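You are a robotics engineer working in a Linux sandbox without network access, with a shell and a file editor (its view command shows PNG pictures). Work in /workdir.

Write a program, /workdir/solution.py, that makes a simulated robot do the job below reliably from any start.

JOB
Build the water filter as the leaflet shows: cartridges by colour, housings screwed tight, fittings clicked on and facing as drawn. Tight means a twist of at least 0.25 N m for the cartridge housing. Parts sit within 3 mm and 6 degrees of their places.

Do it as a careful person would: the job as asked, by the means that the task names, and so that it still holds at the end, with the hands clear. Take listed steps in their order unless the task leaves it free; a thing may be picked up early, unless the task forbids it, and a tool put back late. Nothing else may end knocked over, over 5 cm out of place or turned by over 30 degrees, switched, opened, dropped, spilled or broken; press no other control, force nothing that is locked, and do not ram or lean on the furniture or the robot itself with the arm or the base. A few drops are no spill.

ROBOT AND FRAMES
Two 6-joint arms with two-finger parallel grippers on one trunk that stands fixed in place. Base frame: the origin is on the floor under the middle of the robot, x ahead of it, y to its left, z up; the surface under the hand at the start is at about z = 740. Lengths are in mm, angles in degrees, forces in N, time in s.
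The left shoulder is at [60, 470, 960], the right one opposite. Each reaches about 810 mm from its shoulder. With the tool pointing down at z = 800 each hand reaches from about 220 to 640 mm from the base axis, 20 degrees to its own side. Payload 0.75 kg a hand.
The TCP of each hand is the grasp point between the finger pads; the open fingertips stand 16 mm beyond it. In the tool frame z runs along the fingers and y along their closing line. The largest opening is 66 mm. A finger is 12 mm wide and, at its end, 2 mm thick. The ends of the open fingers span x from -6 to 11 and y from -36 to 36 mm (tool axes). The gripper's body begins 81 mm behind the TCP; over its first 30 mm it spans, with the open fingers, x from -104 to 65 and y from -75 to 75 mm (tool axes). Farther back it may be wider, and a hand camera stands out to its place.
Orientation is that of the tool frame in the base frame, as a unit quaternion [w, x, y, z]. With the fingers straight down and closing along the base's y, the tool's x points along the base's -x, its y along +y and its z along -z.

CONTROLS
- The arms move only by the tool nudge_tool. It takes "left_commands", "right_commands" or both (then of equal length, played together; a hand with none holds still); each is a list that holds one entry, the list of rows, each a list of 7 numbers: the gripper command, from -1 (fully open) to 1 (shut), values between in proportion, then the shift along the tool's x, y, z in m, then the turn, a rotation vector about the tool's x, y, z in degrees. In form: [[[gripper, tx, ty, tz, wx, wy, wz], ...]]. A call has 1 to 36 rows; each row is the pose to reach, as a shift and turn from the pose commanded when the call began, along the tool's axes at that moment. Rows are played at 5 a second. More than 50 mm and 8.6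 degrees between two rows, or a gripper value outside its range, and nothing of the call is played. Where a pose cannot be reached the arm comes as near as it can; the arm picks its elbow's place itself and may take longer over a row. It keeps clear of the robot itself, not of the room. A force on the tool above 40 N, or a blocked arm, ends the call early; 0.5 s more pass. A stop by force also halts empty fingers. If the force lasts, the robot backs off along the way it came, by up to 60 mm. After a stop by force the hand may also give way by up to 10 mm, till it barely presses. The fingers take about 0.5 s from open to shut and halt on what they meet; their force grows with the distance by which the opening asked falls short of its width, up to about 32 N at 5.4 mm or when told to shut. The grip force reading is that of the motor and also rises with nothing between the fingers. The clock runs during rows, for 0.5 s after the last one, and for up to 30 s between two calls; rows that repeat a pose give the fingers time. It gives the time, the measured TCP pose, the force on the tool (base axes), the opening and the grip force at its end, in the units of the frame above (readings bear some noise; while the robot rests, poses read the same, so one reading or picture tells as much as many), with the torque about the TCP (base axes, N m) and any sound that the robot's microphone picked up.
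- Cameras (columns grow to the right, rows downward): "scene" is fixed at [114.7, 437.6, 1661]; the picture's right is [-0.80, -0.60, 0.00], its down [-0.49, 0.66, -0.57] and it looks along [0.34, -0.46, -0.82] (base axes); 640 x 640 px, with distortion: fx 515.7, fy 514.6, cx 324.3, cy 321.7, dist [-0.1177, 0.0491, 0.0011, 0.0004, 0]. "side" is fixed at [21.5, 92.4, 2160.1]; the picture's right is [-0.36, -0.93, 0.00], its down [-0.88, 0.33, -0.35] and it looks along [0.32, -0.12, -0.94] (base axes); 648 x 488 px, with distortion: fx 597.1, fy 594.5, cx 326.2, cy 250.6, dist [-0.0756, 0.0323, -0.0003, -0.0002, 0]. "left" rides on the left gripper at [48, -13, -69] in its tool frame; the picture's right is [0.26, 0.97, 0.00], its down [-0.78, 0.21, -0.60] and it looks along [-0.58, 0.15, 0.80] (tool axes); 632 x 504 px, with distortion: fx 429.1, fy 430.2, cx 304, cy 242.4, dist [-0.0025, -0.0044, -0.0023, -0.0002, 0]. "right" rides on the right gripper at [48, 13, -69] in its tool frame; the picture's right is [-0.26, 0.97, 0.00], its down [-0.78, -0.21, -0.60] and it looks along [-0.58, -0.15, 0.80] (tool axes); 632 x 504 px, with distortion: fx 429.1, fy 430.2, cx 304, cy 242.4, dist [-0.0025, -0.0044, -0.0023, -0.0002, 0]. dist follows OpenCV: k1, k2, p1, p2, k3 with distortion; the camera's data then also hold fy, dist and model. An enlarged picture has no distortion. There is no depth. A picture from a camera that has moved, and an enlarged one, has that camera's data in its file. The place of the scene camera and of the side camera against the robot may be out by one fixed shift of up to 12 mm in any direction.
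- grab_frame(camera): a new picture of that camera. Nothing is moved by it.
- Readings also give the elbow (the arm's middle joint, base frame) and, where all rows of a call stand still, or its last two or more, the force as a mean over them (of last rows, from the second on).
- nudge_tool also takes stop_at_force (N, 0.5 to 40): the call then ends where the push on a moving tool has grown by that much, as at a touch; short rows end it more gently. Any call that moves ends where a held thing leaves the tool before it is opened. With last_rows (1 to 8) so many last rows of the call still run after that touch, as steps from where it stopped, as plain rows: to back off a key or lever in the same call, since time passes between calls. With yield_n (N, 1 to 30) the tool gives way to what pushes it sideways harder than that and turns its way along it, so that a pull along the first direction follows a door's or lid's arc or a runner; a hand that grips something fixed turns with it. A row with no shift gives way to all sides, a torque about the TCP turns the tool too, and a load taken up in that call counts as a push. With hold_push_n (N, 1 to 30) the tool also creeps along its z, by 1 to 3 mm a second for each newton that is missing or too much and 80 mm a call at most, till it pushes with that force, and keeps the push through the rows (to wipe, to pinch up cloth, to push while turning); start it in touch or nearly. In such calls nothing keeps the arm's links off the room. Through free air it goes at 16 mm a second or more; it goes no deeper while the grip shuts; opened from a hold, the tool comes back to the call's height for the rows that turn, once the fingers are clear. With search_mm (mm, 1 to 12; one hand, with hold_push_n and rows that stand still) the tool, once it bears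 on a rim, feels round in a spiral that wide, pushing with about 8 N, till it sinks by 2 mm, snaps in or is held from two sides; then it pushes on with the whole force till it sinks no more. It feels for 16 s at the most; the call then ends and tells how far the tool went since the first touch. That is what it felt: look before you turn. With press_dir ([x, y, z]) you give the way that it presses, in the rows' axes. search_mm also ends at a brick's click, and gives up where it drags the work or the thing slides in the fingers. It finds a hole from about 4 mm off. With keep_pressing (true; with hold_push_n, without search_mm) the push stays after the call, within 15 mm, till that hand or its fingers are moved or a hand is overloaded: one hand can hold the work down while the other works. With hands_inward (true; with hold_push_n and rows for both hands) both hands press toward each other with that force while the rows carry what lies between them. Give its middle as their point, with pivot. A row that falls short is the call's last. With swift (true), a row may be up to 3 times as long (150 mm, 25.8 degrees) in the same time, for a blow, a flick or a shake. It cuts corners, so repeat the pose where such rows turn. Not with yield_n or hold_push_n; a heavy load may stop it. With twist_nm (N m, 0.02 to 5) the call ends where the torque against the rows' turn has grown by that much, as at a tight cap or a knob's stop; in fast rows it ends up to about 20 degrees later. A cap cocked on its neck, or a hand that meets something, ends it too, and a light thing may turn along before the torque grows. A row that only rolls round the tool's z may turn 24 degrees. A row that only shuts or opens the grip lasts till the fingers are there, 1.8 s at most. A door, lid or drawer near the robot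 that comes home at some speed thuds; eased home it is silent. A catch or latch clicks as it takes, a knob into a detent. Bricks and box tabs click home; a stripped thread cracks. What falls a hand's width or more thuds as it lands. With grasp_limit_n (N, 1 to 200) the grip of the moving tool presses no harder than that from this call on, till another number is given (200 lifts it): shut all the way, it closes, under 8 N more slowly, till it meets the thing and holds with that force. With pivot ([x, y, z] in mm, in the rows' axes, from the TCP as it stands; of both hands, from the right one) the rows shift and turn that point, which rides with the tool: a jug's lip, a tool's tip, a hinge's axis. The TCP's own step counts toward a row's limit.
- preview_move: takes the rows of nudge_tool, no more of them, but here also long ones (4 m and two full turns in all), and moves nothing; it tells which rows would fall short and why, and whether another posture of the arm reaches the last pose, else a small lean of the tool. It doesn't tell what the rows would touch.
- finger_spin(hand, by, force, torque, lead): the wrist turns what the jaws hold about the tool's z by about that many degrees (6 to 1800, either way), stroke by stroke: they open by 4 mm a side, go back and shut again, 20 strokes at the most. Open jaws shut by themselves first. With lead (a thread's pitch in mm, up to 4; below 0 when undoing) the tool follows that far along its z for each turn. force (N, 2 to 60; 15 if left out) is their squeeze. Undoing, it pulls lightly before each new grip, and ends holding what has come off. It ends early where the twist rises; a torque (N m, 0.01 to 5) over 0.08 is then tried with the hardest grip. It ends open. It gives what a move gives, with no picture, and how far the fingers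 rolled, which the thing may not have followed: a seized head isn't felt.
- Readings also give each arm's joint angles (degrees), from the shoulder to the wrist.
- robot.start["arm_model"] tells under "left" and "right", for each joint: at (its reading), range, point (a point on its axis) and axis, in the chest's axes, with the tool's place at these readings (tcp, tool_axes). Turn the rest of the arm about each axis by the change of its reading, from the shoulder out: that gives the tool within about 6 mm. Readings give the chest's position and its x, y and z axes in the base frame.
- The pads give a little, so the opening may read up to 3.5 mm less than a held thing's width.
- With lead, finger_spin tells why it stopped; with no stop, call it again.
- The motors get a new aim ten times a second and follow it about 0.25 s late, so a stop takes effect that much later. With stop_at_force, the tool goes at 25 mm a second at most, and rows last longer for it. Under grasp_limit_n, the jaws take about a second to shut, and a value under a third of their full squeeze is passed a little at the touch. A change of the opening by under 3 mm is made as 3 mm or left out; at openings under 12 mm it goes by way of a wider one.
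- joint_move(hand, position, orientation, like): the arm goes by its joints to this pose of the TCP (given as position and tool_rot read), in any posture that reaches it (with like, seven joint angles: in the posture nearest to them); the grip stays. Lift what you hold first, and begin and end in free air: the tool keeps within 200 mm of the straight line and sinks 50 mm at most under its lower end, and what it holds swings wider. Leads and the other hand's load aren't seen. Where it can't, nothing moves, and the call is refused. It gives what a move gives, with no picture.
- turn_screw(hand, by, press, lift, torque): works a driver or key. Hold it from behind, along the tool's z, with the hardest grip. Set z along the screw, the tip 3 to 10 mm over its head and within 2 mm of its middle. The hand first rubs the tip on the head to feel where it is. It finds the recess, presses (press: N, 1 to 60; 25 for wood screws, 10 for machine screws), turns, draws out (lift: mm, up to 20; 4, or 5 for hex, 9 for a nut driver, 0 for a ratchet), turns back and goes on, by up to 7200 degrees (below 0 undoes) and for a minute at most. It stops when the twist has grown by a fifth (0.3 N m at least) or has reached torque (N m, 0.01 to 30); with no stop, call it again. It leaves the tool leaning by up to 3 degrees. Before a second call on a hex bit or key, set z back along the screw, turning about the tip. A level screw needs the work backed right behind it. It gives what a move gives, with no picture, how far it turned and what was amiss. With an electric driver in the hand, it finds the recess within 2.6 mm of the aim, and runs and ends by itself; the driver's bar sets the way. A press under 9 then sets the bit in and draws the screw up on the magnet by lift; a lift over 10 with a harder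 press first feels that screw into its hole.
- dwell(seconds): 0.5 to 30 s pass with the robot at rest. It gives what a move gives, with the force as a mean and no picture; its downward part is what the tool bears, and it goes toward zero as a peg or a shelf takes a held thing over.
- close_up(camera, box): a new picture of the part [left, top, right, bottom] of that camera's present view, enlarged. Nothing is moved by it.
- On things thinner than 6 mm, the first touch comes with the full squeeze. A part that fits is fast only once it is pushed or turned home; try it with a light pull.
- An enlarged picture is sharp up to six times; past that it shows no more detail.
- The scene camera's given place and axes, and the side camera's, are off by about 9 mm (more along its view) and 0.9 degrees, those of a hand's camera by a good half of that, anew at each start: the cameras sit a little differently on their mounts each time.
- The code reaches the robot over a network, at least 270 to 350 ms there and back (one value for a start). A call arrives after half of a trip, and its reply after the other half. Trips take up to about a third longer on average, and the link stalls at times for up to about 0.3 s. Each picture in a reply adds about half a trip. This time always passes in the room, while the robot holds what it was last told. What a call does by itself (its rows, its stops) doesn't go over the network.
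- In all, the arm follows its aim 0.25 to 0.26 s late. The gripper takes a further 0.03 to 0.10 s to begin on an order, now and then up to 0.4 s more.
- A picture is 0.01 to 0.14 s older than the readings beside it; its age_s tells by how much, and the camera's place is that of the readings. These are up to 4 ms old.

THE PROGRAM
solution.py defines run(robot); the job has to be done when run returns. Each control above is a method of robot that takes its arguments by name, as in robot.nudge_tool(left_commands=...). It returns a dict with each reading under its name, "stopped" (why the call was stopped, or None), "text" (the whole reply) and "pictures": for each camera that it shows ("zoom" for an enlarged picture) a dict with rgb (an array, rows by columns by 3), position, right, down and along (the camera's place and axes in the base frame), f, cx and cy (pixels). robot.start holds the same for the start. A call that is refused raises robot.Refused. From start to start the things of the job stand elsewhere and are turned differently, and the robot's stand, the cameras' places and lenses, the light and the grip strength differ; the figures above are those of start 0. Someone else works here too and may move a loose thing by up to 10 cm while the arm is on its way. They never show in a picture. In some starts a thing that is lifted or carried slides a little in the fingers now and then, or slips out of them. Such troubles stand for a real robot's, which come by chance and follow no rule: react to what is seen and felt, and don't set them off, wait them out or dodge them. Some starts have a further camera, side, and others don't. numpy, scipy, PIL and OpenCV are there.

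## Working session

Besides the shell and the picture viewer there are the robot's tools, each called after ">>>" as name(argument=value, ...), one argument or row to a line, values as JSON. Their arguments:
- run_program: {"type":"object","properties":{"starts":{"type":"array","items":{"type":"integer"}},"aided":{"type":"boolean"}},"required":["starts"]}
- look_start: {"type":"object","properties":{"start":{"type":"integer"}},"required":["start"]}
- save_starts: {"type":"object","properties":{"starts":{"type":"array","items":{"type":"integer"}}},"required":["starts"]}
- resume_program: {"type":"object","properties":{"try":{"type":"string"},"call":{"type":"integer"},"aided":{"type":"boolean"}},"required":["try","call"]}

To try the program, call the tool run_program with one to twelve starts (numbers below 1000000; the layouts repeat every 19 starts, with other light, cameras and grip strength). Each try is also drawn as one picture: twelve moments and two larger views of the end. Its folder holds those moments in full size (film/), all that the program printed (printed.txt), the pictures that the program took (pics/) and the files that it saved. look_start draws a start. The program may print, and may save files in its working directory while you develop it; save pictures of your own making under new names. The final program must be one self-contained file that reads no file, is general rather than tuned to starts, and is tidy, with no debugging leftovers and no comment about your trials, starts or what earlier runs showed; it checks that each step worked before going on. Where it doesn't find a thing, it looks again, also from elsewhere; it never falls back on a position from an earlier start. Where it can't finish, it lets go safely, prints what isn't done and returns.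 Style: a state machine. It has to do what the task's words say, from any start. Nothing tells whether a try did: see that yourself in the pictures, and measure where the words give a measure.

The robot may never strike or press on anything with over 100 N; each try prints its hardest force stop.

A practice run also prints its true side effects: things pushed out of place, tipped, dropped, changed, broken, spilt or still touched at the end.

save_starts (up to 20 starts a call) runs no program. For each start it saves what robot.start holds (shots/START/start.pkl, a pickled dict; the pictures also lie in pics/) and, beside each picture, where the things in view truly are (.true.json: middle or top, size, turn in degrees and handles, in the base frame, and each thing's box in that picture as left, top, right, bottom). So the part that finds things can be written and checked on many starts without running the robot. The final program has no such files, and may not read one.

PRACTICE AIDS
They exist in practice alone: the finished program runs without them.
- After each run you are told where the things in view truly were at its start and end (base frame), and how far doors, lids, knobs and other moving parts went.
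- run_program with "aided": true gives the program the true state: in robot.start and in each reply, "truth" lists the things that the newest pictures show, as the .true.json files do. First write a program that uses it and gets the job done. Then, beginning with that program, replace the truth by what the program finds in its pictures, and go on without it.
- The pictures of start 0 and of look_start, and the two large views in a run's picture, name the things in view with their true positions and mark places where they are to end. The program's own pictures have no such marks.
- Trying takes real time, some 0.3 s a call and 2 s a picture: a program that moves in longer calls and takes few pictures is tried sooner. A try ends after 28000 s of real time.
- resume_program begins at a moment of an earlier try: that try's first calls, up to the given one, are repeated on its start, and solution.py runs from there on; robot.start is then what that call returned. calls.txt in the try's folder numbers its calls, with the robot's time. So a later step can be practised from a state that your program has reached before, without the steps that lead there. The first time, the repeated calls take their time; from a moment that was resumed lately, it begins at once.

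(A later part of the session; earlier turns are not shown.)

View /workdir/runs/046_start42/film.png

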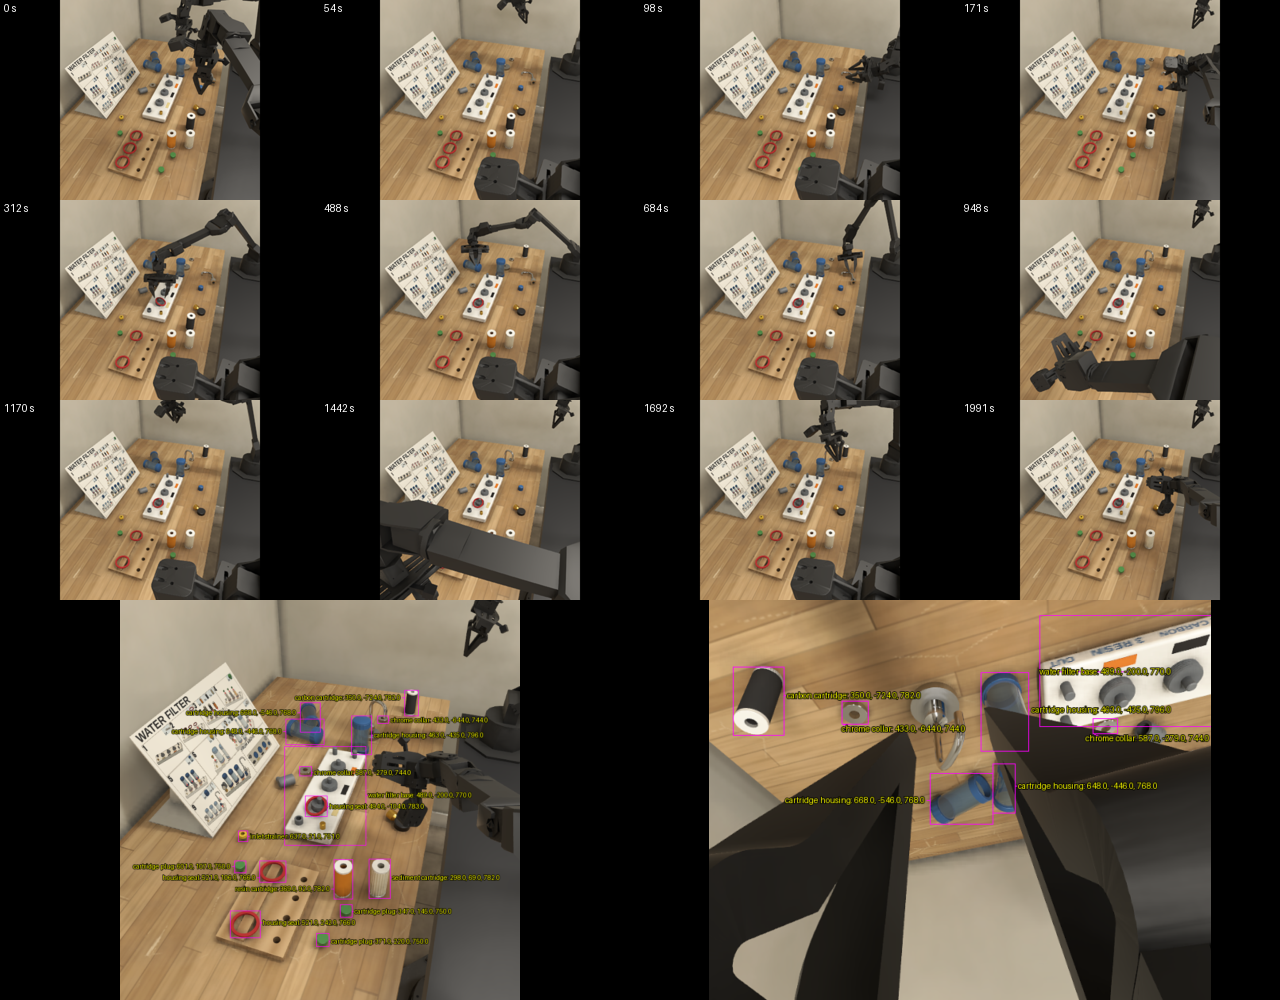

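```bash
cd /workdir && cat src/j_skills.py
```

```text
# ---------------------------------------------------------------- skills

PARK = np.array([0, -50, 125, 0, 90, 0.0])
SURVEY = np.array([[19, 21, 72, -46, 95, -109], [7, 24, 59, -23, 102, -57], [-2, 4, 84, -11, 113, -24],
                   [-14, 9, 81, 27, 89, 102], [11, 17, 74, 27, 57, 95], [19, -11, 113, 45, 53, 82],
                   [42, 20, 66, 24, 99, 53], [20, 6, 88, 27, 103, 10]], float)
HELD = np.array([1.5] * 3 + [2.0] * 3)
SWAYING = np.array([1.0] * 3 + [0.25] * 3)
SLIPPED = np.array([0.2] * 3 + [0.1] * 3)
SEATED = np.array([0.3] * 3 + [0.5, 0.5, 0.1])
FIXED = np.array([0.4, 0.4, 1, 8, 8, 4])
PECKS = np.vstack([np.zeros((4, 3)), round_z(0, 120, 240, 60, 180, 300) * 1.5])
PRESSING = (about(2, np.arange(0, 360, 15))[:, None] @ about(1, np.arange(120, 241, 10))).reshape(-1, 3, 3)
SQUEEZE = {"seal": 10.0}
PUSHES = {"plug": (5,), "faucet": (12, 17, 21) + (24,) * 9, **dict.fromkeys(("gauge", "elbow", "cap"), (12, 17, 21, 25))}
TIGHT = 0.38


def ascent(hand, q, level):
    """Joint readings on the way straight up to a level, the wrist kept as it is."""
    path = [q]
    while (rise := level - forward(hand, path[-1])[2, 3]) > 3 and len(path) < 20:
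        J = jacobian(hand, path[-1])[:3, :3]
        step = np.linalg.solve(J.T @ J + 0.01 * np.eye(3), J[2] * min(rise, 25))
        path.append(np.r_[np.clip(path[-1][:3] + step, *JOINT_RANGE[:3].T), q[3:]])
    return path


class Worker:
    """What the robot does with one arm at a time, while the other is parked."""

    def __init__(self, robot):
        self.rig, self.world = Rig(robot), World()
        self.arms = list(self.rig.arms.values())
        self.load = self.hold = self.gripped = None
        self.scene_known = False

    # Getting about

    def use(self, arm):
        if arm is not self.arm:
            self.travel(PARK)
            self.arm = arm

    def travel(self, goal):
        """Goes to joint readings: up, across at the lowest level that is clear, and down."""
        arm, hand = self.arm, self.arm.hand
        if joint_margin(goal) < -4:
            raise Mishap("a pose is out of reach")
        cloud = hand_cloud(hand, round(arm.width))[0]
        if self.load:
            cloud = np.vstack([cloud, apply(inverse(self.hold), self.load.shape.cloud)])
        terrain, routes = Terrain(self.world), []
        for level in np.arange(TABLE + 40, TABLE + 400, 25):
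            up, down = ascent(hand, arm.q, level), ascent(hand, goal, level)
            across = np.linspace(up[-1], down[-1], int(stride(hand, up[-1], down[-1], 15)) + 2)
            gap = min(terrain.gap(apply(arm.tool_at(across), cloud), 3).min(), forearm_gap(hand, across, terrain).min())
            routes.append((gap - 0.01 * level, up[1:] + down[::-1]))
            if gap > 25:
                break
        arm.follow(max(routes, key=lambda route: route[0])[1])

    def look_from(self, postures):
        views = []
        for q in postures:
            self.travel(q)
            views.append(self.arm.look())
        return views

    def look_round(self, point, count):
        """Pictures of a place from as different sides as the arm can get to."""
        arm, terrain = self.arm, Terrain(self.world)
        q = viewpoints(arm, point, [250, 320], [10, 25, 40, 52])
        tools = arm.tool_at(q)
        q = q[(tools[:, 2, 3] > TABLE + 165) & (tools[:, 0, 3] < 600) & (q[:, 2] < 138) & (q[:, 4] > 20)
              & (abs(q[:, 3]) < 100) & (abs(q[:, 5]) < 130)]
        q = q[terrain.gap(apply(arm.tool_at(q), arm.shape.cloud[::5]), 3).min(1, initial=99) > 25]
        chosen, tour = [], [arm.q]
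        for _ in range(min(count, len(q))):
            apart = np.min([norm((q - other) * [2, 2, 1.5, 1, 1, 0.6]) for other in chosen or tour], 0)
            chosen.append(q[apart.argmax() if chosen else apart.argmin()])
        while chosen:
            tour.append(chosen.pop(np.argmin([abs(other - tour[-1]).max() for other in chosen])))
        return self.look_from(tour[1:])

    # Looking closely

    def view_load(self):
        """A picture of the load. The faucet's thin, mirroring tube is better seen from afar, unless the arm hides it."""
        if self.load.kind == "faucet" and self.scene_known:
            view = self.rig.overlook(apply(self.load_pose, Z * 50), 120)
            outline = Outline(view, self.load.shape, self.load_pose, self.world.others())
            if len(outline) > 0.3 * outline.whole:
                return view
        return self.arm.look()

    def observe(self, thing, expected):
        """The pose of a loose thing that should rest before the hand's camera. How a fitting on a pin is
        turned is known better than this one view could tell."""
        views, others, kind = [self.arm.look()], self.world.others(thing), thing.kind
        if kind in FACING and expected[2, 2] > 0.9 and (thing.travel or kind == "faucet"):
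            fit = fit_pose(views, thing.shape, expected, np.r_[PINNED[:5], 3], others, pivot=Z * 7)
        elif (fit := judge(views, kind, expected, others)).quality < 0.7:
            near = judge(views, kind, expected, others, 25, range(-30, 31, 6))
            fit = rocked(views, kind, near if near.quality > fit.quality + 0.08 else fit, others)
            floor = np.r_[apply(expected, thing.shape.centre)[:2], apply(expected, thing.shape.cloud)[:, 2].min()]
            rival = best(judge(views, kind, shifted(rest, floor), others, 25, range(0, 360, 10)) for rest in RESTS[kind])
            if rival.quality > fit.quality + 0.18:
                fit = Fit(None)
        thing.pose = fit.pose if fit.quality > 0.45 else None
        if thing.pose is None:
            raise Mishap(f"the {kind} is not where it was")
        return fit.pose

    def observe_on_pin(self, thing, host, local):
        """Finds from several sides how a fitting stands on a pin of its host."""
        world = self.world
        views = self.look_round(thing.centre, 4)
        (world.locate_base if host is world.base else world.locate_stand)(views)
        fit = Fit(None) if host.pose is None else facing(views, thing.shape, host.pose @ local, world.others(thing))
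        thing.pose = fit.pose if fit.quality > 0.55 else None
        if thing.pose is None:
            raise Mishap(f"the {thing.kind} is not on its pin")

    def regard_load(self, view):
        """Finds how the load sits in the fingers: as it was gripped, unless it has clearly slid or turned."""
        kind, shape, tool, others = self.load.kind, self.load.shape, self.arm.tool, self.world.others()
        grip, anchor = apply(self.gripped, TIP / 2), tool @ inverse(self.gripped)
        fit = fit_pose([view], shape, self.load_pose, SWAYING if view.far else HELD, others, anchor=anchor, pivot=grip)
        if view.far:
            starts = [moved(anchor, np.r_[view.pose[:3, :2] @ shift, turn], apply(anchor, grip))
                      for shift in ((0, 0), (3, 0), (-3, 0), (0, 3), (0, -3)) for turn in (0 * Z, *np.eye(3) * 6, *np.eye(3) * -6)]
            fit = max([fit, *(fit_pose([view], shape, T, SWAYING, others, anchor=anchor, pivot=grip) for T in starts)],
                      key=lambda fit: fit.quality - 0.012 * norm(difference(anchor, fit.pose, grip)))
        elif fit.quality < (0.4 if kind == "faucet" else 0.8 if kind in FACING else 0.7) and fit.seen > 0.2:
            starts = [tool @ moved(np.eye(4), np.array([x, 0, z, 0, turn, 0.0]), TIP / 2) @ inverse(self.hold)
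                      for x, z, turn in product((-5, 0, 5), (-4, 0, 4), (-15, 0, 15))]
            starts += [self.load_pose @ pose(R=about(2, turn)) for turn in (-10, -5, 5, 10) if kind in FACING]
            slid = max([fit, *(fit_pose([view], shape, T, SLIPPED, others, pivot=grip) for T in starts)],
                       key=lambda other: other.quality + 0.08 * (other is fit) - 0.013 * norm(difference(fit.pose, other.pose, grip)))
            if slid is not fit and slid.quality > (0.7 if kind == "faucet" else 0.45):
                fit, self.gripped = slid, inverse(slid.pose) @ tool
        if fit.quality > 0.4:
            self.hold = inverse(fit.pose) @ tool
        elif fit.seen > 0.4:
            raise Mishap(f"the {kind} is not seen in the fingers")

    def regard_host(self, view, host):
        """The pose, as this view has it, of the base or of the faucet's stand."""
        others = self.world.others(host) + ([(self.load.shape, self.load_pose)] if self.load else [])
        fit = fit_pose([view], host.shape, host.pose, FIXED, others, reach=5)
        if fit.quality < 0.55 and fit.seen < 0.15:
            return host.pose
        if fit.quality < 0.55:
            starts = search([view], host.shape, host.pose, 25, range(-6, 7, 2), others)
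            pushed = best(fit_pose([view], host.shape, T, FIXED / 4, others) for _, T in starts)
            fit = pushed if pushed.quality > fit.quality + 0.15 else fit
        if fit.quality < 0.35:
            host.pose = None if host.kind == "stand" else host.pose
            raise Mishap(f"the {host.kind} is not where it was")
        shift = norm(apply(fit.pose, host.shape.cloud) - apply(host.pose, host.shape.cloud)).max()
        if host is self.world.base and shift > 2.5:
            self.world.move_base(fit.pose)
        elif host.kind == "stand" and shift > 4:
            host.pose = levelled(fit.pose, TABLE)
        return fit.pose

    def inspect(self, views, thing, wanted, released):
        """The fit of a part that has been let go, and whether it sits as wanted."""
        others = self.world.others(thing)
        fit = fit_pose(views, thing.shape, wanted, SEATED, others)
        if fit.quality < 0.75:
            askew = [moved(wanted, np.r_[0, 0, 7, tilt * 15], wanted[:3, 3]) for tilt in round_z(*range(0, 360, 45))]
            other = best(fit_pose(views, thing.shape, T, SLIPPED / 4, others) for T in (released, *askew))
            fit = other if other.quality > fit.quality + 0.15 else fit
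        miss = difference(wanted, fit.pose)[:3]
        if thing.kind == "housing":
            miss[2] -= np.clip(miss[2], 0, 6)
        return fit, fit.quality > 0.45 and norm(miss) < 2.4 and angle(wanted[:3, 2], fit.pose[:3, 2]) < 5

    def line_up(self, host, local):
        """Looks at the load and at its host; returns the pose that the load is to get."""
        view = self.view_load()
        self.regard_load(view)
        return self.regard_host(view, host) @ local

    # Handling

    @property
    def load_pose(self):
        return self.arm.tool @ inverse(self.hold)

    def height_over(self, target):
        return self.load_pose[2, 3] - target[2, 3]

    def bring(self, target, shift, within=(1.5, 2)):
        self.arm.settle(shifted(target, shift) @ self.hold, inverse(self.hold)[:3, 3], within)

    def lower(self, target, height, force=0.0):
        self.arm.glide(shifted(target, Z * height) @ self.hold, free=False, push=-Z * force)

    def grip(self, thing, transfer):
        """Takes hold of a thing, unless it rests so differently that the move has to be planned anew."""
        self.use(transfer.arm)
        arm = self.arm
        arm.jaws(transfer.opening)
        self.travel(arm.joints(transfer.source @ transfer.hold @ pose(-Z * BACK)))
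        source = self.observe(thing, transfer.source)
        change = difference(transfer.source, source, thing.shape.centre)
        if norm(change[:3]) > 7 or norm(change[3:]) > 9:
            return False
        tool = source @ transfer.hold
        arm.settle(tool @ pose(-Z * BACK / 2), within=(2.5, 4), way=tool[:3, 2])
        arm.settle(tool, within=(1.6, 1.2), way=tool[:3, 2])
        arm.jaws(0, SQUEEZE.get(thing.kind, 200.0), 6)
        if not -4.5 < arm.width - transfer.width < 3:
            self.let_go(transfer.opening)
            raise Mishap(f"the fingers missed the {thing.kind}")
        offset = inverse(transfer.hold) @ inverse(source) @ arm.tool
        self.hold = self.gripped = transfer.hold @ pose(-Y * offset[1, 3]) @ offset
        self.load, thing.pose = thing, None
        return True

    def lift(self):
        """Draws the load straight off what it rests on."""
        arm, source = self.arm, self.load_pose
        if self.load.travel and source[2, 2] > 0.99:
            arm.glide(levelled(source, source[2, 3] + 2) @ self.hold, free=False)
        arm.glide(shifted(arm.tool, Z * (self.load.travel + 25)))
        self.load.travel = 0.0
        self.regard_load(self.view_load())

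    def let_go(self, opening):
        arm = self.arm
        if self.load:
            self.load.pose, self.load = self.load_pose, None
        arm.jaws(opening, rows=4)
        arm.glide(arm.tool @ pose(-Z * BACK))

    def back_off(self):
        """Lets go of whatever is between the fingers; a load that hangs in the air is lowered first."""
        arm = self.arm
        if self.load:
            drop = Terrain(self.world).gap(apply(self.load_pose, self.load.shape.cloud), 0).min()
            arm.glide(shifted(arm.tool, -Z * max(drop - 3, 0)), free=False)
        if self.load or arm.tool[2, 3] < TABLE + 160:
            lost = self.load
            self.let_go(min(arm.width + 12, OPEN))
            if lost:
                lost.pose = None

    def carry(self, transfer):
        """Brings the load over its place; returns the pose chosen there."""
        terrain = Terrain(self.world, transfer.places.host)
        places = Places([transfer.poses], transfer.places.travel)
        holds = np.array([self.hold, transfer.hold])
        actual, planned = places.costs(self.arm, holds, np.full(2, transfer.opening), terrain)[0].T
        tools = transfer.poses @ self.hold
        cost = np.minimum(actual, planned + 2 + posture_cost(self.arm, tools)
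                          + posture_cost(self.arm, shifted(tools, Z * (places.travel + 25))))
        if cost.min() == np.inf:
            raise Mishap(f"the {self.load.kind} sits badly in the fingers")
        target = transfer.poses[cost.argmin()]
        self.travel(self.arm.joints(shifted(target, Z * (places.travel + 25)) @ self.hold))
        return target

    def set_down(self, target):
        with suppress(Mishap):
            self.regard_load(self.view_load())
        self.bring(target, Z * 6, (3, 3))
        self.lower(target, -3)
        self.arm.relax()

    def sink(self, target):
        """Lowers the load bit by bit till it rests on something; returns its height over the target."""
        height = self.height_over(target)
        while height > -2 and self.height_over(target) < height + 3.2:
            height = max(height - 5.5, -2)
            self.lower(target, height)
        return self.height_over(target)

    def insert(self, host, local, travel, entry):
        """Lowers the load onto or into its host; it is clear of it at travel, and fits closely below entry."""
        target = self.line_up(host, local)
        for height in sorted({travel, entry}, reverse=True):
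            self.bring(target, Z * (height + 6))
            target = self.line_up(host, local)
        for count, peck in enumerate(PECKS):
            self.bring(target, peck + Z * (entry + 3.5), (1.8, 1.8))
            if self.sink(shifted(target, peck)) > entry - 3 and count % 3 == 2:
                self.arm.seek()
                if self.height_over(target) < entry - 3:
                    self.sink(target)
            if self.height_over(target) < min(0.55 * entry, entry if count > 1 or self.load.kind in CLICKING else 4):
                return target
            if self.load.kind == "faucet":
                felt = shifted(self.load_pose, Z * np.clip(entry + 0.5 - self.height_over(target), -3, 3))
                self.hold = inverse(felt) @ self.arm.tool
            self.arm.glide(shifted(target, Z * (entry + 7)) @ self.hold)
            self.gripped = self.hold
            target = self.line_up(host, local)
        raise Mishap(f"the {self.load.kind} does not go on")

    def push_home(self, target, forces):
        """Pushes with one force after the other till the load clicks; the fingers may slide down on it."""
        target = pose(np.r_[self.load_pose[:2, 3], target[2, 3]], target[:3, :3])
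        for force in forces:
            if not self.rig.clicked:
                self.lower(target, min(self.height_over(target) - 1, -3), force)

    def poise_seal(self, local):
        """Holds the seal level over its boss, the inner fingertip just clear of the boss's top."""
        base = self.world.base
        self.bring(self.line_up(base, local), Z * 16)
        target = self.line_up(base, local)
        lowest = apply(target @ self.hold, fingers_shape(6).cloud)[:, 2].min()
        self.arm.settle(shifted(target, Z * (TABLE + DECK + 15.6 - lowest)) @ self.hold, inverse(self.hold)[:3, 3],
                        (0.8, 1.8), tries=8)

    def hover(self, thing, tools, opening, cost):
        """Takes a hand to just over the best of these poses for pressing on a part; returns that pose."""
        base, terrain = self.world.base, Terrain(self.world, thing)
        cost = np.array([cost + tool_cost(arm, tools, opening, 28, terrain) + 0.5 * (arm is not self.arm) for arm in self.arms])
        if cost.min() == np.inf:
            raise Mishap(f"no arm can press the {thing.kind}")
        hand, index = np.unravel_index(cost.argmin(), cost.shape)
        self.use(self.arms[hand])
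        arm, local = self.arm, inverse(base.pose) @ tools[index]
        arm.jaws(opening)
        self.travel(arm.joints(shifted(tools[index], Z * 28)))
        arm.settle(shifted(tools[index], Z * 14), within=(3, 4))
        tool = self.regard_host(arm.look(), base) @ local
        arm.settle(shifted(tool, Z * 4), within=(0.9, 3), tries=6)
        return tool

    def press_seal(self, seal, local, force):
        """Comes down with a finger on each side of the boss, one over the high side of a seal that has
        wedged on it, and presses the seal onto the deck."""
        R, high = PRESSING, unit(seal.pose[:3, 2] * [-1, -1, 0])
        along = R[:, :, 1] @ high
        middle = apply(self.world.base.pose, local[:3, 3]) + 5 * high - 6.7 * along[:, None] * R[:, :, 1]
        tool = self.hover(seal, pose(middle + Z * 22 - R @ TIP, R), 48, 4 * (1 - along ** 2))
        self.arm.glide(shifted(tool, -Z * 16), free=False)
        self.arm.glide(shifted(self.arm.tool, -Z * 3), free=False, push=-Z * force)
        self.arm.glide(self.arm.tool @ pose(-Z * BACK))

    def press_top(self, thing, local):
        """Presses on the top of a fitting with the shut fingers, harder and harder, till it clicks."""
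        R, top = PRESSING, apply(self.world.base.pose @ local, Z * (thing.shape.cloud[:, 2].max() + 1))
        lowest = TIP - X * np.clip(R[:, 2, :1] * 20, -4.5, 4.5)
        tool = self.hover(thing, pose(top - np.einsum("nij,nj->ni", R, lowest), R), 0, 0)
        self.arm.glide(shifted(tool, -Z * 2), free=False)
        for force in PUSHES[thing.kind]:
            if not self.rig.clicked:
                self.arm.glide(shifted(self.arm.tool, -Z * 2), free=False, push=-Z * force)
        self.arm.relax()
        self.arm.glide(shifted(self.arm.tool, Z * 25))

    def best_stroke(self, housing):
        """The arm and the tool poses of a long and easy clockwise stroke on a housing's cap."""
        holds = grasps("housing")[0] @ pose(X * TIP[0])
        holds = holds[(holds[:, 2, 3] > 90) & (holds[:, 2, 2] < -0.6)]
        poses = equivalents("housing", housing.pose)[::-1]
        terrain, options = Terrain(self.world, housing), []
        for arm, count in product(self.arms, (19, 13, 10, 7, 5)):
            windows = (np.arange(len(poses))[:, None] + np.arange(count)) % len(poses)
            cost = Places([poses]).costs(arm, holds, np.full(len(holds), OPEN), terrain)[0][windows].max(1)
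            q = arm.joints(poses[:, None] @ holds)[windows]
            cost[~(abs(np.diff(q, axis=1)).max((1, 3)) < 25)] = np.inf
            start, hold = np.unravel_index(cost.argmin(), cost.shape)
            options.append((cost.min() + 25 / count + 0.5 * (arm is not self.arm), arm, poses[windows[start]] @ holds[hold]))
        cost, arm, tools = min(options, key=lambda option: option[0])
        if cost == np.inf:
            raise Mishap("no arm can turn the housing")
        return arm, inverse(housing.pose) @ tools

    def screw(self, housing):
        """Turns a housing stroke by stroke; tells whether it has come tight."""
        arm, stroke = self.best_stroke(housing)
        self.use(arm)
        arm.jaws(OPEN)
        self.travel(arm.joints(housing.pose @ stroke[0] @ pose(-Z * BACK)))
        place = shifted(self.regard_host(arm.look(), self.world.base) @ housing.seat.local, Z * 3)
        arm.settle(place @ stroke[0] @ pose(-Z * BACK / 2), within=(1.5, 3))
        twists, tight = [], False
        for turned_so_far in range(0, 1200, 10 * len(stroke) - 10):
            arm.settle(place @ stroke[0], within=(1.2, 2))
            arm.jaws(0, rows=5)
            if abs(arm.width - 55) > 4:
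                raise Mishap("the fingers missed the housing")
            place = self.centred(place)
            tools = place @ stroke
            done, tight = self.turn(tools, 3 if turned_so_far < 450 else 1, twists)
            arm.relax()
            place = self.centred(place)
            arm.jaws(OPEN)
            if tight:
                break
            arm.follow(arm.joints(place @ stroke[done::-1]))
        arm.glide(arm.tool @ pose(-Z * BACK))
        return tight

    def centred(self, place):
        """A place moved to midway between the shut fingers."""
        tool = self.arm.tool
        across = unit(tool[:3, 1] * [1, 1, 0])
        return shifted(place, across * np.clip((tool[:3, 3] - place[:3, 3]) @ across, -3, 3))

    def turn(self, tools, pace, twists):
        """One stroke, so many poses at a time, under a light push. The twist is measured against that
        of the free thread; returns the last pose reached and whether the twist was that of a tight one."""
        path = [moved(a, difference(a, b) * share, a[:3, 3]) for a, b in zip(tools, tools[1:]) for share in (0.5, 1)]
        for first in range(0, len(path), 2 * pace):
            self.arm.follow(self.arm.joints(np.array(path[first:first + 2 * pace])), push=-Z * 3)
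            twists.append(self.arm.torque[2])
            over = np.array(twists[-3:]) - min(np.median(twists), 0.2)
            if over[-1] > TIGHT or (len(over) == 3 and over.min() > 0.75 * TIGHT):
                return first // 2, True
        return len(tools) - 1, False
```

```bash
cd /workdir && ls runs/046_start42 | head -80 | tr '\n' ' '; ls runs/046_start42/pics | sed -n 25,75p | tr '\n' ' '; cat dev/h.py
```

```text
c0073.pkl c0145.pkl c0163.pkl c0183.pkl c0192.pkl c0260.pkl c0299.pkl c0307.pkl c0374.pkl c0463.pkl c0565.pkl c0655.pkl c0757.pkl calls.txt film film.png find0070.pkl find0192.pkl find0254.pkl find0307.pkl find0368.pkl find0458.pkl find0560.pkl find0650.pkl find0752.pkl fr.pkl log.txt looks.pkl p0073scene.jpg p0077obs_seal.jpg p0082look_seal.jpg p0084look_seal.jpg p0086look_seal.jpg p0096chk_seal.jpg p0107chk_seal.jpg p0118chk_seal.jpg p0128chk_seal.jpg p0137chk_seal.jpg p0148obs_carbon.jpg p0154look_carbon.jpg p0157look_carbon.jpg p0163obs_carbon.jpg p0166obs_seal.jpg p0174look_seal.jpg p0192chk_seal.jpg p0254chk_seal.jpg p0264obs_faucet.jpg p0269look_faucet.jpg p0271look_faucet.jpg p0274look_faucet.jpg p0281look_faucet.jpg p0299pin_faucet.jpg p0307chk_seal.jpg p0368chk_seal.jpg p0458chk_seal.jpg p0560chk_seal.jpg p0650chk_seal.jpg p0752chk_seal.jpg pics printed.txt solution.py 028_right.json 028_right.png 030_right.json 030_right.png 033_right.json 033_right.png 036_right.json 036_right.png 038_right.json 038_right.png 041_right.json 041_right.png 043_right.json 043_right.png 046_right.json 046_right.png 049_right.json 049_right.png 052_right.json 052_right.png 054_right.json 054_right.png 057_right.json 057_right.png 061_right.json 061_right.png 064_right.json 064_right.png 066_right.json 066_right.png 069_right.json 069_right.png 073_left.json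 073_left.png 076_left.json 076_left.png 078_left.json 078_left.png 081_left.json 081_left.png 083_left.json 083_left.png 087_left.json 087_left.png 089_left.json 089_left.png 092_left.json 092_left.png 096_zoom.json 096_zoom.png 101_left.json 

# ---- dev harness
import pickle, os, time, json, sys, traceback
np.set_printoptions(precision=1,suppress=True,linewidth=220,legacy='1.25')
CFG=json.load(open('/workdir/dev/cfg.json')); CFG.update(CFG.get(os.getcwd().split('start')[-1],{}))
LOGF=open('log.txt','a'); DEV={'n':0,'t':0,'p':0,'last':None}
def log(*a): print(f"{DEV['n']:4d} {DEV['t']:5.0f}",*a,file=LOGF,flush=True)
def overlay(v,items,name,others=()):
    im=v.rgb.copy()
    for (sh,T),col in zip(items,((255,0,255),(0,255,255),(255,255,0))):
        for u in Outline(v,sh,T,others).pixels: cv2.circle(im,(int(u[0]*16),int(u[1]*16)),14,col,-1,cv2.LINE_AA,4)
    cv2.imwrite(f"p{DEV['n']:04d}{name}.jpg",im[...,::-1],[cv2.IMWRITE_JPEG_QUALITY,88])
class Counted:
    def __init__(s,robot): s.r=robot; s.start=robot.start; s.Refused=robot.Refused
    def __getattr__(s,k):
        def f(**a):
            r=getattr(s.r,k)(**a); DEV['n']+=1; DEV['t']=r.get('time',DEV['t'])
            if 'truth' in r and r['truth']: DEV['truth']=r['truth']
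            if 'left_position' in r:
                DEV['last']=r
                extra=[l[:200] for l in r['text'].split('\n') if (not l.startswith(('left','right','time','chest','truth','stop')) or 'reach' in l) and l.strip()]
                if k=='nudge_tool' and (extra or r['stopped']): log('   !!',r['stopped'] or '',*extra)
            return r
        return f
def snapshot(job):
    w=job.worker; W=job.world
    return dict(n=DEV['n'],t=DEV['t'],arms=[{k:v for k,v in a.__dict__.items() if k!='rig'} for a in w.arms],arm=w.arms.index(w.arm),
        scene=[dict(rgb=v.rgb[:16,:16],f=v.focal[0],fy=v.focal[1],cx=v.middle[0],cy=v.middle[1],dist=v.lens,position=v.eye,right=v.pose[:3,0],down=v.pose[:3,1],along=v.pose[:3,2],size=v.size,wood=v.wood,known=w.scene_known) for v in [w.rig.scene]][0],
        things=[(t.pose,t.travel,(t.seat.kind,t.seat.local,t.seat.thing is t) if t.seat else None) for t in W.things],inland=W.inland,base0=DEV.get('base0'),kinds=[s.kind for s in job.seats],last=getattr(job,'last_place',None))
def restore(robot,d):
    job=Job.__new__(Job); w=Worker.__new__(Worker); rig=Rig.__new__(Rig); rig.robot=robot; rig.clicked=False; rig.scene=View(d['scene']); rig.scene.size=d['scene']['size']; rig.scene.wood=d['scene'].get('wood',np.float32([.23,-.37,5])); rig.arms={}
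    for a in d['arms']:
        arm=rig.arms[a['hand']]=Arm.__new__(Arm); arm.__dict__={'doubt':3.0,'wood':np.float32([.23,-.37,5]),**a,'rig':rig}
    R=Rig; globals()['Rig']=lambda robot: rig
    job.__init__(robot); globals()['Rig']=R
    job.worker.scene_known=d['scene']['known']; job.worker.arm=job.worker.arms[d['arm']]; W=job.world; W.inland=d['inland']; DEV.update(n=d['n'],t=d['t'],base0=d['base0']); job.last_place=d['last']
    job.seats=leaflet(d['base0'])
    for t,(P,tr,k) in zip(W.things,d['things']):
        t.pose,t.travel=P,tr
        if k is not None: t.seat=min((s for s in job.seats if s.kind==k[0]),key=lambda s:norm(s.local[:3,3]-k[1][:3,3])); t.seat.thing=t if len(k)<3 or k[2] else None
    return job
def patch(cls,name):
    def deco(f):
        old=getattr(cls,name)
        def new(self,*a,**k): return f(old,self,*a,**k)
        new.__name__=name; setattr(cls,name,new)
    return deco
_best=best; _fit=fit_pose; _judge=judge; LAST={}
def fit_pose(*a,**k):
    f=_fit(*a,**k); LAST.setdefault('fits',[]).append(f); return f
def judge(*a,**k):
    f=_judge(*a,**k); LAST.setdefault('judged',[]).append(f); return f
def top(key):
    fs=LAST.pop(key,[]); return (_best(fs),len(fs)) if fs else (Fit(np.eye(4)),0)
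FR=[]; LOOKS=[]
@patch(Arm,'send')
def _(old,s,aims,**o):
    a0,q0=s.aim.copy(),s.q.copy(); ok=False
    try: old(s,aims,**o); ok=True
    finally: FR.append((s.hand,DEV['n'],DEV['t'],a0,np.array(aims),q0,s.q.copy(),ok,s.force,s.torque))
@patch(Arm,'look')
def _(old,s,*a):
    LAST.clear(); LAST['view']=v=old(s,*a); w=DEV.get('worker')
    if w and w.world.surveyed: LOOKS.append(dict(n=DEV['n'],hand=s.hand,pose=v.pose,tool=s.tool,width=s.width,jpg=cv2.imencode('.jpg',v.rgb[...,::-1],[cv2.IMWRITE_JPEG_QUALITY,97])[1],wood=v.wood,focal=v.focal,middle=v.middle,lens=v.lens,things=[(t.kind,t.pose) for t in w.world.things],load=(w.load.kind,w.load_pose) if w.load else None))
    return v
@patch(Rig,'overlook')
def _(old,r,*a):
    LAST.clear(); LAST['view']=v=old(r,*a); w=DEV.get('worker'); s=w.arm
    LOOKS.append(dict(n=DEV['n'],far=True,hand=s.hand,pose=v.pose,tool=s.tool,width=s.width,jpg=cv2.imencode('.jpg',v.rgb[...,::-1],[cv2.IMWRITE_JPEG_QUALITY,97])[1],wood=v.wood,focal=v.focal,middle=v.middle,lens=v.lens,things=[(t.kind,t.pose) for t in w.world.things],load=(w.load.kind,w.load_pose) if w.load else None))
    return v
_cs=calibrate_scene
def calibrate_scene(rig,base,oth):
    T=rig.scene.pose; ok=_cs(rig,base,oth); f=LAST['fits'][-1]; log(f'scene {ok} q{f.quality:.2f} s{f.seen:.2f}',difference(T,rig.scene.pose)); overlay(LAST['view'],[(SHAPES['base'],f.pose)],'scene'); return ok
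@patch(Worker,'observe')
def _(old,s,thing,T):
    try: return old(s,thing,T)
    finally:
        fs=LAST.get('judged',[])+LAST.get('fits',[]); f,n=top('judged'); f=([g for g in fs if g.pose is thing.pose]+[f])[0]; log(f'  observe {thing.kind} q{f.quality:.2f} s{f.seen:.2f} n{n}',difference(T,f.pose,thing.shape.centre)); overlay(LAST['view'],[(thing.shape,f.pose)],'obs_'+thing.kind)
@patch(Worker,'observe_on_pin')
def _(old,s,thing,host,local):
    try: return old(s,thing,host,local)
    finally:
        f,vs,P=LAST.pop('facing',(None,0,0))
        if f:
            log(f'  PIN {thing.kind} q{f.quality:.2f} s{f.seen:.2f}',difference(P,f.pose)); ims=[]
            for v in vs:
                im=v.rgb.copy()
                for u in Outline(v,thing.shape,f.pose,s.world.others(thing)).pixels: cv2.circle(im,(int(u[0]*16),int(u[1]*16)),11,(255,0,255),-1,cv2.LINE_AA,4)
                ims.append(im[:380,110:510])
            cv2.imwrite(f"p{DEV['n']:04d}pin_{thing.kind}.jpg",np.hstack(ims)[...,::-1])
_facing=facing
def facing(views,shape,P,oth):
    f=_facing(views,shape,P,oth); LAST['facing']=(f,views,P); return f
@patch(Worker,'press_seal')
def _(old,s,seal,local,F):
    high=unit(seal.pose[:3,2]*[-1,-1,0]); old(s,seal,local,F); T=s.arm.tool@pose(Z*BACK); log(f'  pressed F{F} {s.arm.hand} lean {angle(T[:3,2],-Z):.0f} line {angle(T[:3,1],high):.0f}',apply(T,TIP)-(s.world.base.pose@local)[:3,3],FR[-2][8])
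@patch(Worker,'press_top')
def _(old,s,thing,local):
    try: old(s,thing,local)
    finally:
        top=apply(s.world.base.pose@local,Z*thing.shape.cloud[:,2].max()); k=max(range(len(FR)-7,len(FR)),key=lambda k:FR[k][8][2]); T=s.arm.tool_at(FR[k][6])
        log(f'  topped {thing.kind} {s.arm.hand} lean {angle(T[:3,2],-Z):.0f} click {s.rig.clicked}',apply(T,TIP)-top,FR[k][8])
@patch(Worker,'regard_load')
def _(old,s,view):
    P=s.load_pose; LAST.pop('fits',0)
    try: return old(s,view)
    finally:
        q=LAST['fits'][0].quality; f,n=top('fits'); log(f'  load {s.load.kind} q{q:.2f}'+(f'/{f.quality:.2f}' if n>1 else ''),f's{f.seen:.2f}',difference(P,s.load_pose),'w',s.arm.width); overlay(view,[(s.load.shape,s.load_pose)],'look_'+s.load.kind)
@patch(Worker,'regard_host')
def _(old,s,view,host):
    P=host.pose; LAST.pop('fits',0)
    try: return old(s,view,host)
    finally:
        f,n=top('fits'); log(f'  host {host.kind} q{f.quality:.2f} s{f.seen:.2f} n{n}',difference(P,f.pose))
        if s.load: overlay(view,[(s.load.shape,s.load_pose),(host.shape,f.pose)],'look_'+s.load.kind,s.world.others(host)+[(s.load.shape,s.load_pose)])
@patch(Worker,'line_up')
def _(old,s,host,local):
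    T=old(s,host,local); log('  rel',difference(T,s.load_pose)); return T
@patch(Worker,'bring')
def _(old,s,T,shift,*a):
    n=DEV['n']; old(s,T,shift,*a); log('  bring',shift,'miss',difference(shifted(T,shift),s.load_pose),'n',DEV['n']-n)
@patch(Worker,'lower')
def _(old,s,T,h,force=0.0):
    try: old(s,T,h,force)
    finally: log(f'  lower {h:.1f} F{force}',difference(T,s.load_pose),'F',s.arm.force,'w',s.arm.width)
@patch(Arm,'jaws')
def _(old,s,w,*a,**k):
    T=s.tool; old(s,w,*a,**k); log(f'  jaws {w} -> {s.width}',difference(T,s.tool,TIP)[:3])
@patch(Worker,'push_home')
def _(old,s,T,F):
    r=old(s,T,F)
    if CFG.get('probe'):
        a=s.arm; a.relax(); H=a.tool; c=s.load_pose[:3,3]
        for d in (8,-8,0):
            a.glide(moved(H,np.r_[0,0,0,0,0,d],c),free=False); log('   twist',d,difference(H,a.tool)[3:],a.torque*100); s.regard_load(a.look())
        a.glide(H,push=Z*5); log('   pull',difference(H,a.tool)[:3],a.force); a.glide(H,free=False)
    return r
@patch(Worker,'turn')
def _(old,s,tools,pace,tw):
    n=len(tw); r=old(s,tools,pace,tw); log('  turn',r,(np.array(tw[n:])*100).round().astype(int),'F',s.arm.force,'lean',angle(tools[0,:3,2],-Z).round(),tools[0,:3,3],s.arm.tool[:3,3]-tools[0,:3,3]); return r
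@patch(Arm,'seek')
def _(old,s):
    T=s.tool; old(s); log('  SEEK',difference(T,s.tool)[:3])
@patch(Worker,'poise_seal')
def _(old,s,local):
    n=DEV['n']; old(s,local); log('  poised',difference(s.world.base.pose@local,s.load_pose),DEV['n']-n,s.arm.force)
@patch(Worker,'inspect')
def _(old,s,views,thing,T,rel):
    f,ok=old(s,views,thing,T,rel); log(f'  check {thing.kind} {ok} q{f.quality:.2f} s{f.seen:.2f}',difference(T,f.pose)); overlay(views[-1],[(thing.shape,f.pose)],'chk_'+thing.kind,s.world.others(thing)); return f,ok
@patch(World,'locate_base')
def _(old,s,views):
    T=s.base.pose; LAST.pop('judged',0); old(s,views); f,n=top('judged'); log(f'  locate q{f.quality:.2f} s{f.seen:.2f}',difference(T,f.pose),'moved' if s.base.pose is not T else '')
@patch(Job,'pick')
def _(old,s):
    t=s.transfer; log(f"TRANSFER {s.thing.kind} {t.arm.hand} from",s.thing.centre.round(),f'tilt {angle(s.thing.pose[:3,2],Z):.0f} at {apply(t.hold,TIP*.7)[2]:.0f} lean {angle((t.source@t.hold)[:3,2],-Z):.0f} w {t.width} ->','SEAT' if t.places is s.goal else 'STAND' if t.places.host else 'table',t.poses[0,:3,3].round(),f'tilt {angle(t.poses[0,:3,2],Z):.0f} lean {angle((t.poses[0]@t.hold)[:3,2],-Z):.0f} cost {t.cost:.1f}')
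    return old(s)
def pack(v): return dict(pose=v.pose,screens=[(round(v.arm.width),v.screens[0][1])],hand=v.arm.hand,q=v.q,jpg=cv2.imencode('.jpg',v.rgb[...,::-1],[cv2.IMWRITE_JPEG_QUALITY,97])[1],wood=v.wood,focal=v.focal,middle=v.middle,lens=v.lens)
@patch(World,'find')
def _(old,s,views,*a):
    pickle.dump(dict(views=[pack(v) for v in views],things=[(t.kind,t.pose) for t in s.things],inland=s.inland,args=a),open(f"find{DEV['n']:04d}.pkl",'wb'))
    miss=[t for t in s.things if t.pose is None]; old(s,views,*a)
    if len(miss)<10: log('  find',[(t.kind,None if t.pose is None else t.centre.round().tolist()) for t in miss])
@patch(Job,'survey')
def _(old,s):
    r=old(s); DEV['base0']=s.world.base.pose
    log('found',[(t.kind,None if t.pose is None else t.centre.round().tolist()) for t in s.world.things]); [log(a.hand,a.errors) for a in s.worker.arms]; return r
def audit(job):
    w,W=job.worker,job.world; ims=[]
    for kinds in (('faucet','cap'),('gauge','elbow')):
        ths=[t for t in W.things if t.kind in kinds and t.seat]
        if not ths: continue
        c=ths[0].centre; w.use(min(w.arms,key=lambda a:norm(SHOULDER[a.hand]-c))); views=w.look_round(c,4)
        B=_judge(views,'base',W.base.pose,W.others(W.base)).pose
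        for t in ths:
            T=t.seat.pose(B); f=_facing(views,t.shape,T,W.others(t)) if t.kind!='cap' else _fit(views,t.shape,T,np.full(6,.05),W.others(t)); log(f'AUDIT {t.kind} q{f.quality:.2f} s{f.seen:.2f}',difference(T,f.pose))
        for v in views:
            im=v.rgb.copy()
            for t in ths:
                for u in Outline(v,t.shape,t.seat.pose(B),W.others(t)).pixels: cv2.circle(im,(int(u[0]*16),int(u[1]*16)),11,(255,0,255),-1,cv2.LINE_AA,4)
            ims.append(im[:340,130:500])
    if ims: cv2.imwrite('audit.jpg',np.vstack([np.hstack(ims[k:k+4]) for k in range(0,len(ims)-3,4)])[...,::-1]); w.travel(PARK)
def run(robot):
    robot=Counted(robot); log(os.getcwd())
    if CFG.get('resume'):
        job=restore(robot,pickle.load(open(CFG['resume'],'rb'))); job.survey=job.choose
    else: job=Job(robot)
    DEV['worker']=job.worker
    for name in [n for n in 'survey search choose pick carry set_down mount tighten check recover finish press release locate push accept'.split() if hasattr(job,n)]:
        def wrapped(f=getattr(job,name),name=name):
            if name=='choose':
                if CFG.get('kinds'): job.seats=[s for s in job.seats if s.kind in CFG['kinds'] or s.thing]
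                pickle.dump(snapshot(job),open(f"c{DEV['n']:04d}.pkl",'wb'))
                if sum(bool(s.thing) for s in job.seats)>=CFG.get('seats',99) or DEV.get('mis',0)>=CFG.get('mishaps',99): return None
            t0=time.process_time()
            if name=='tighten': log('TIGHTEN')
            if name in ('search','recover','press','push'): log(name.upper())
            try: return f()
            except ValueError: log('MISHAP',traceback.format_exc()); DEV['mis']=DEV.get('mis',0)+1; raise
            except Mishap as m: log('MISHAP',name,m); DEV['mis']=DEV.get('mis',0)+1; raise
            finally:
                if time.process_time()-t0>5: log('  cpu',name,round(time.process_time()-t0))
        setattr(job,name,wrapped)
    if CFG.get('resume'): job.survey=job.choose
    try: job.run()
    except Exception: log(traceback.format_exc()); print(traceback.format_exc()[-300:])
    try:
        if CFG.get('audit',1): audit(job)
    except Exception: log(traceback.format_exc())
    pickle.dump(FR,open('fr.pkl','wb')); pickle.dump(LOOKS,open('looks.pkl','wb'))
    log('END seated',sum(bool(s.thing) for s in job.seats),'mishaps',DEV.get('mis',0)); print('seated',sum(bool(s.thing) for s in job.seats),'of',len(job.seats),'calls',DEV['n'])
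```

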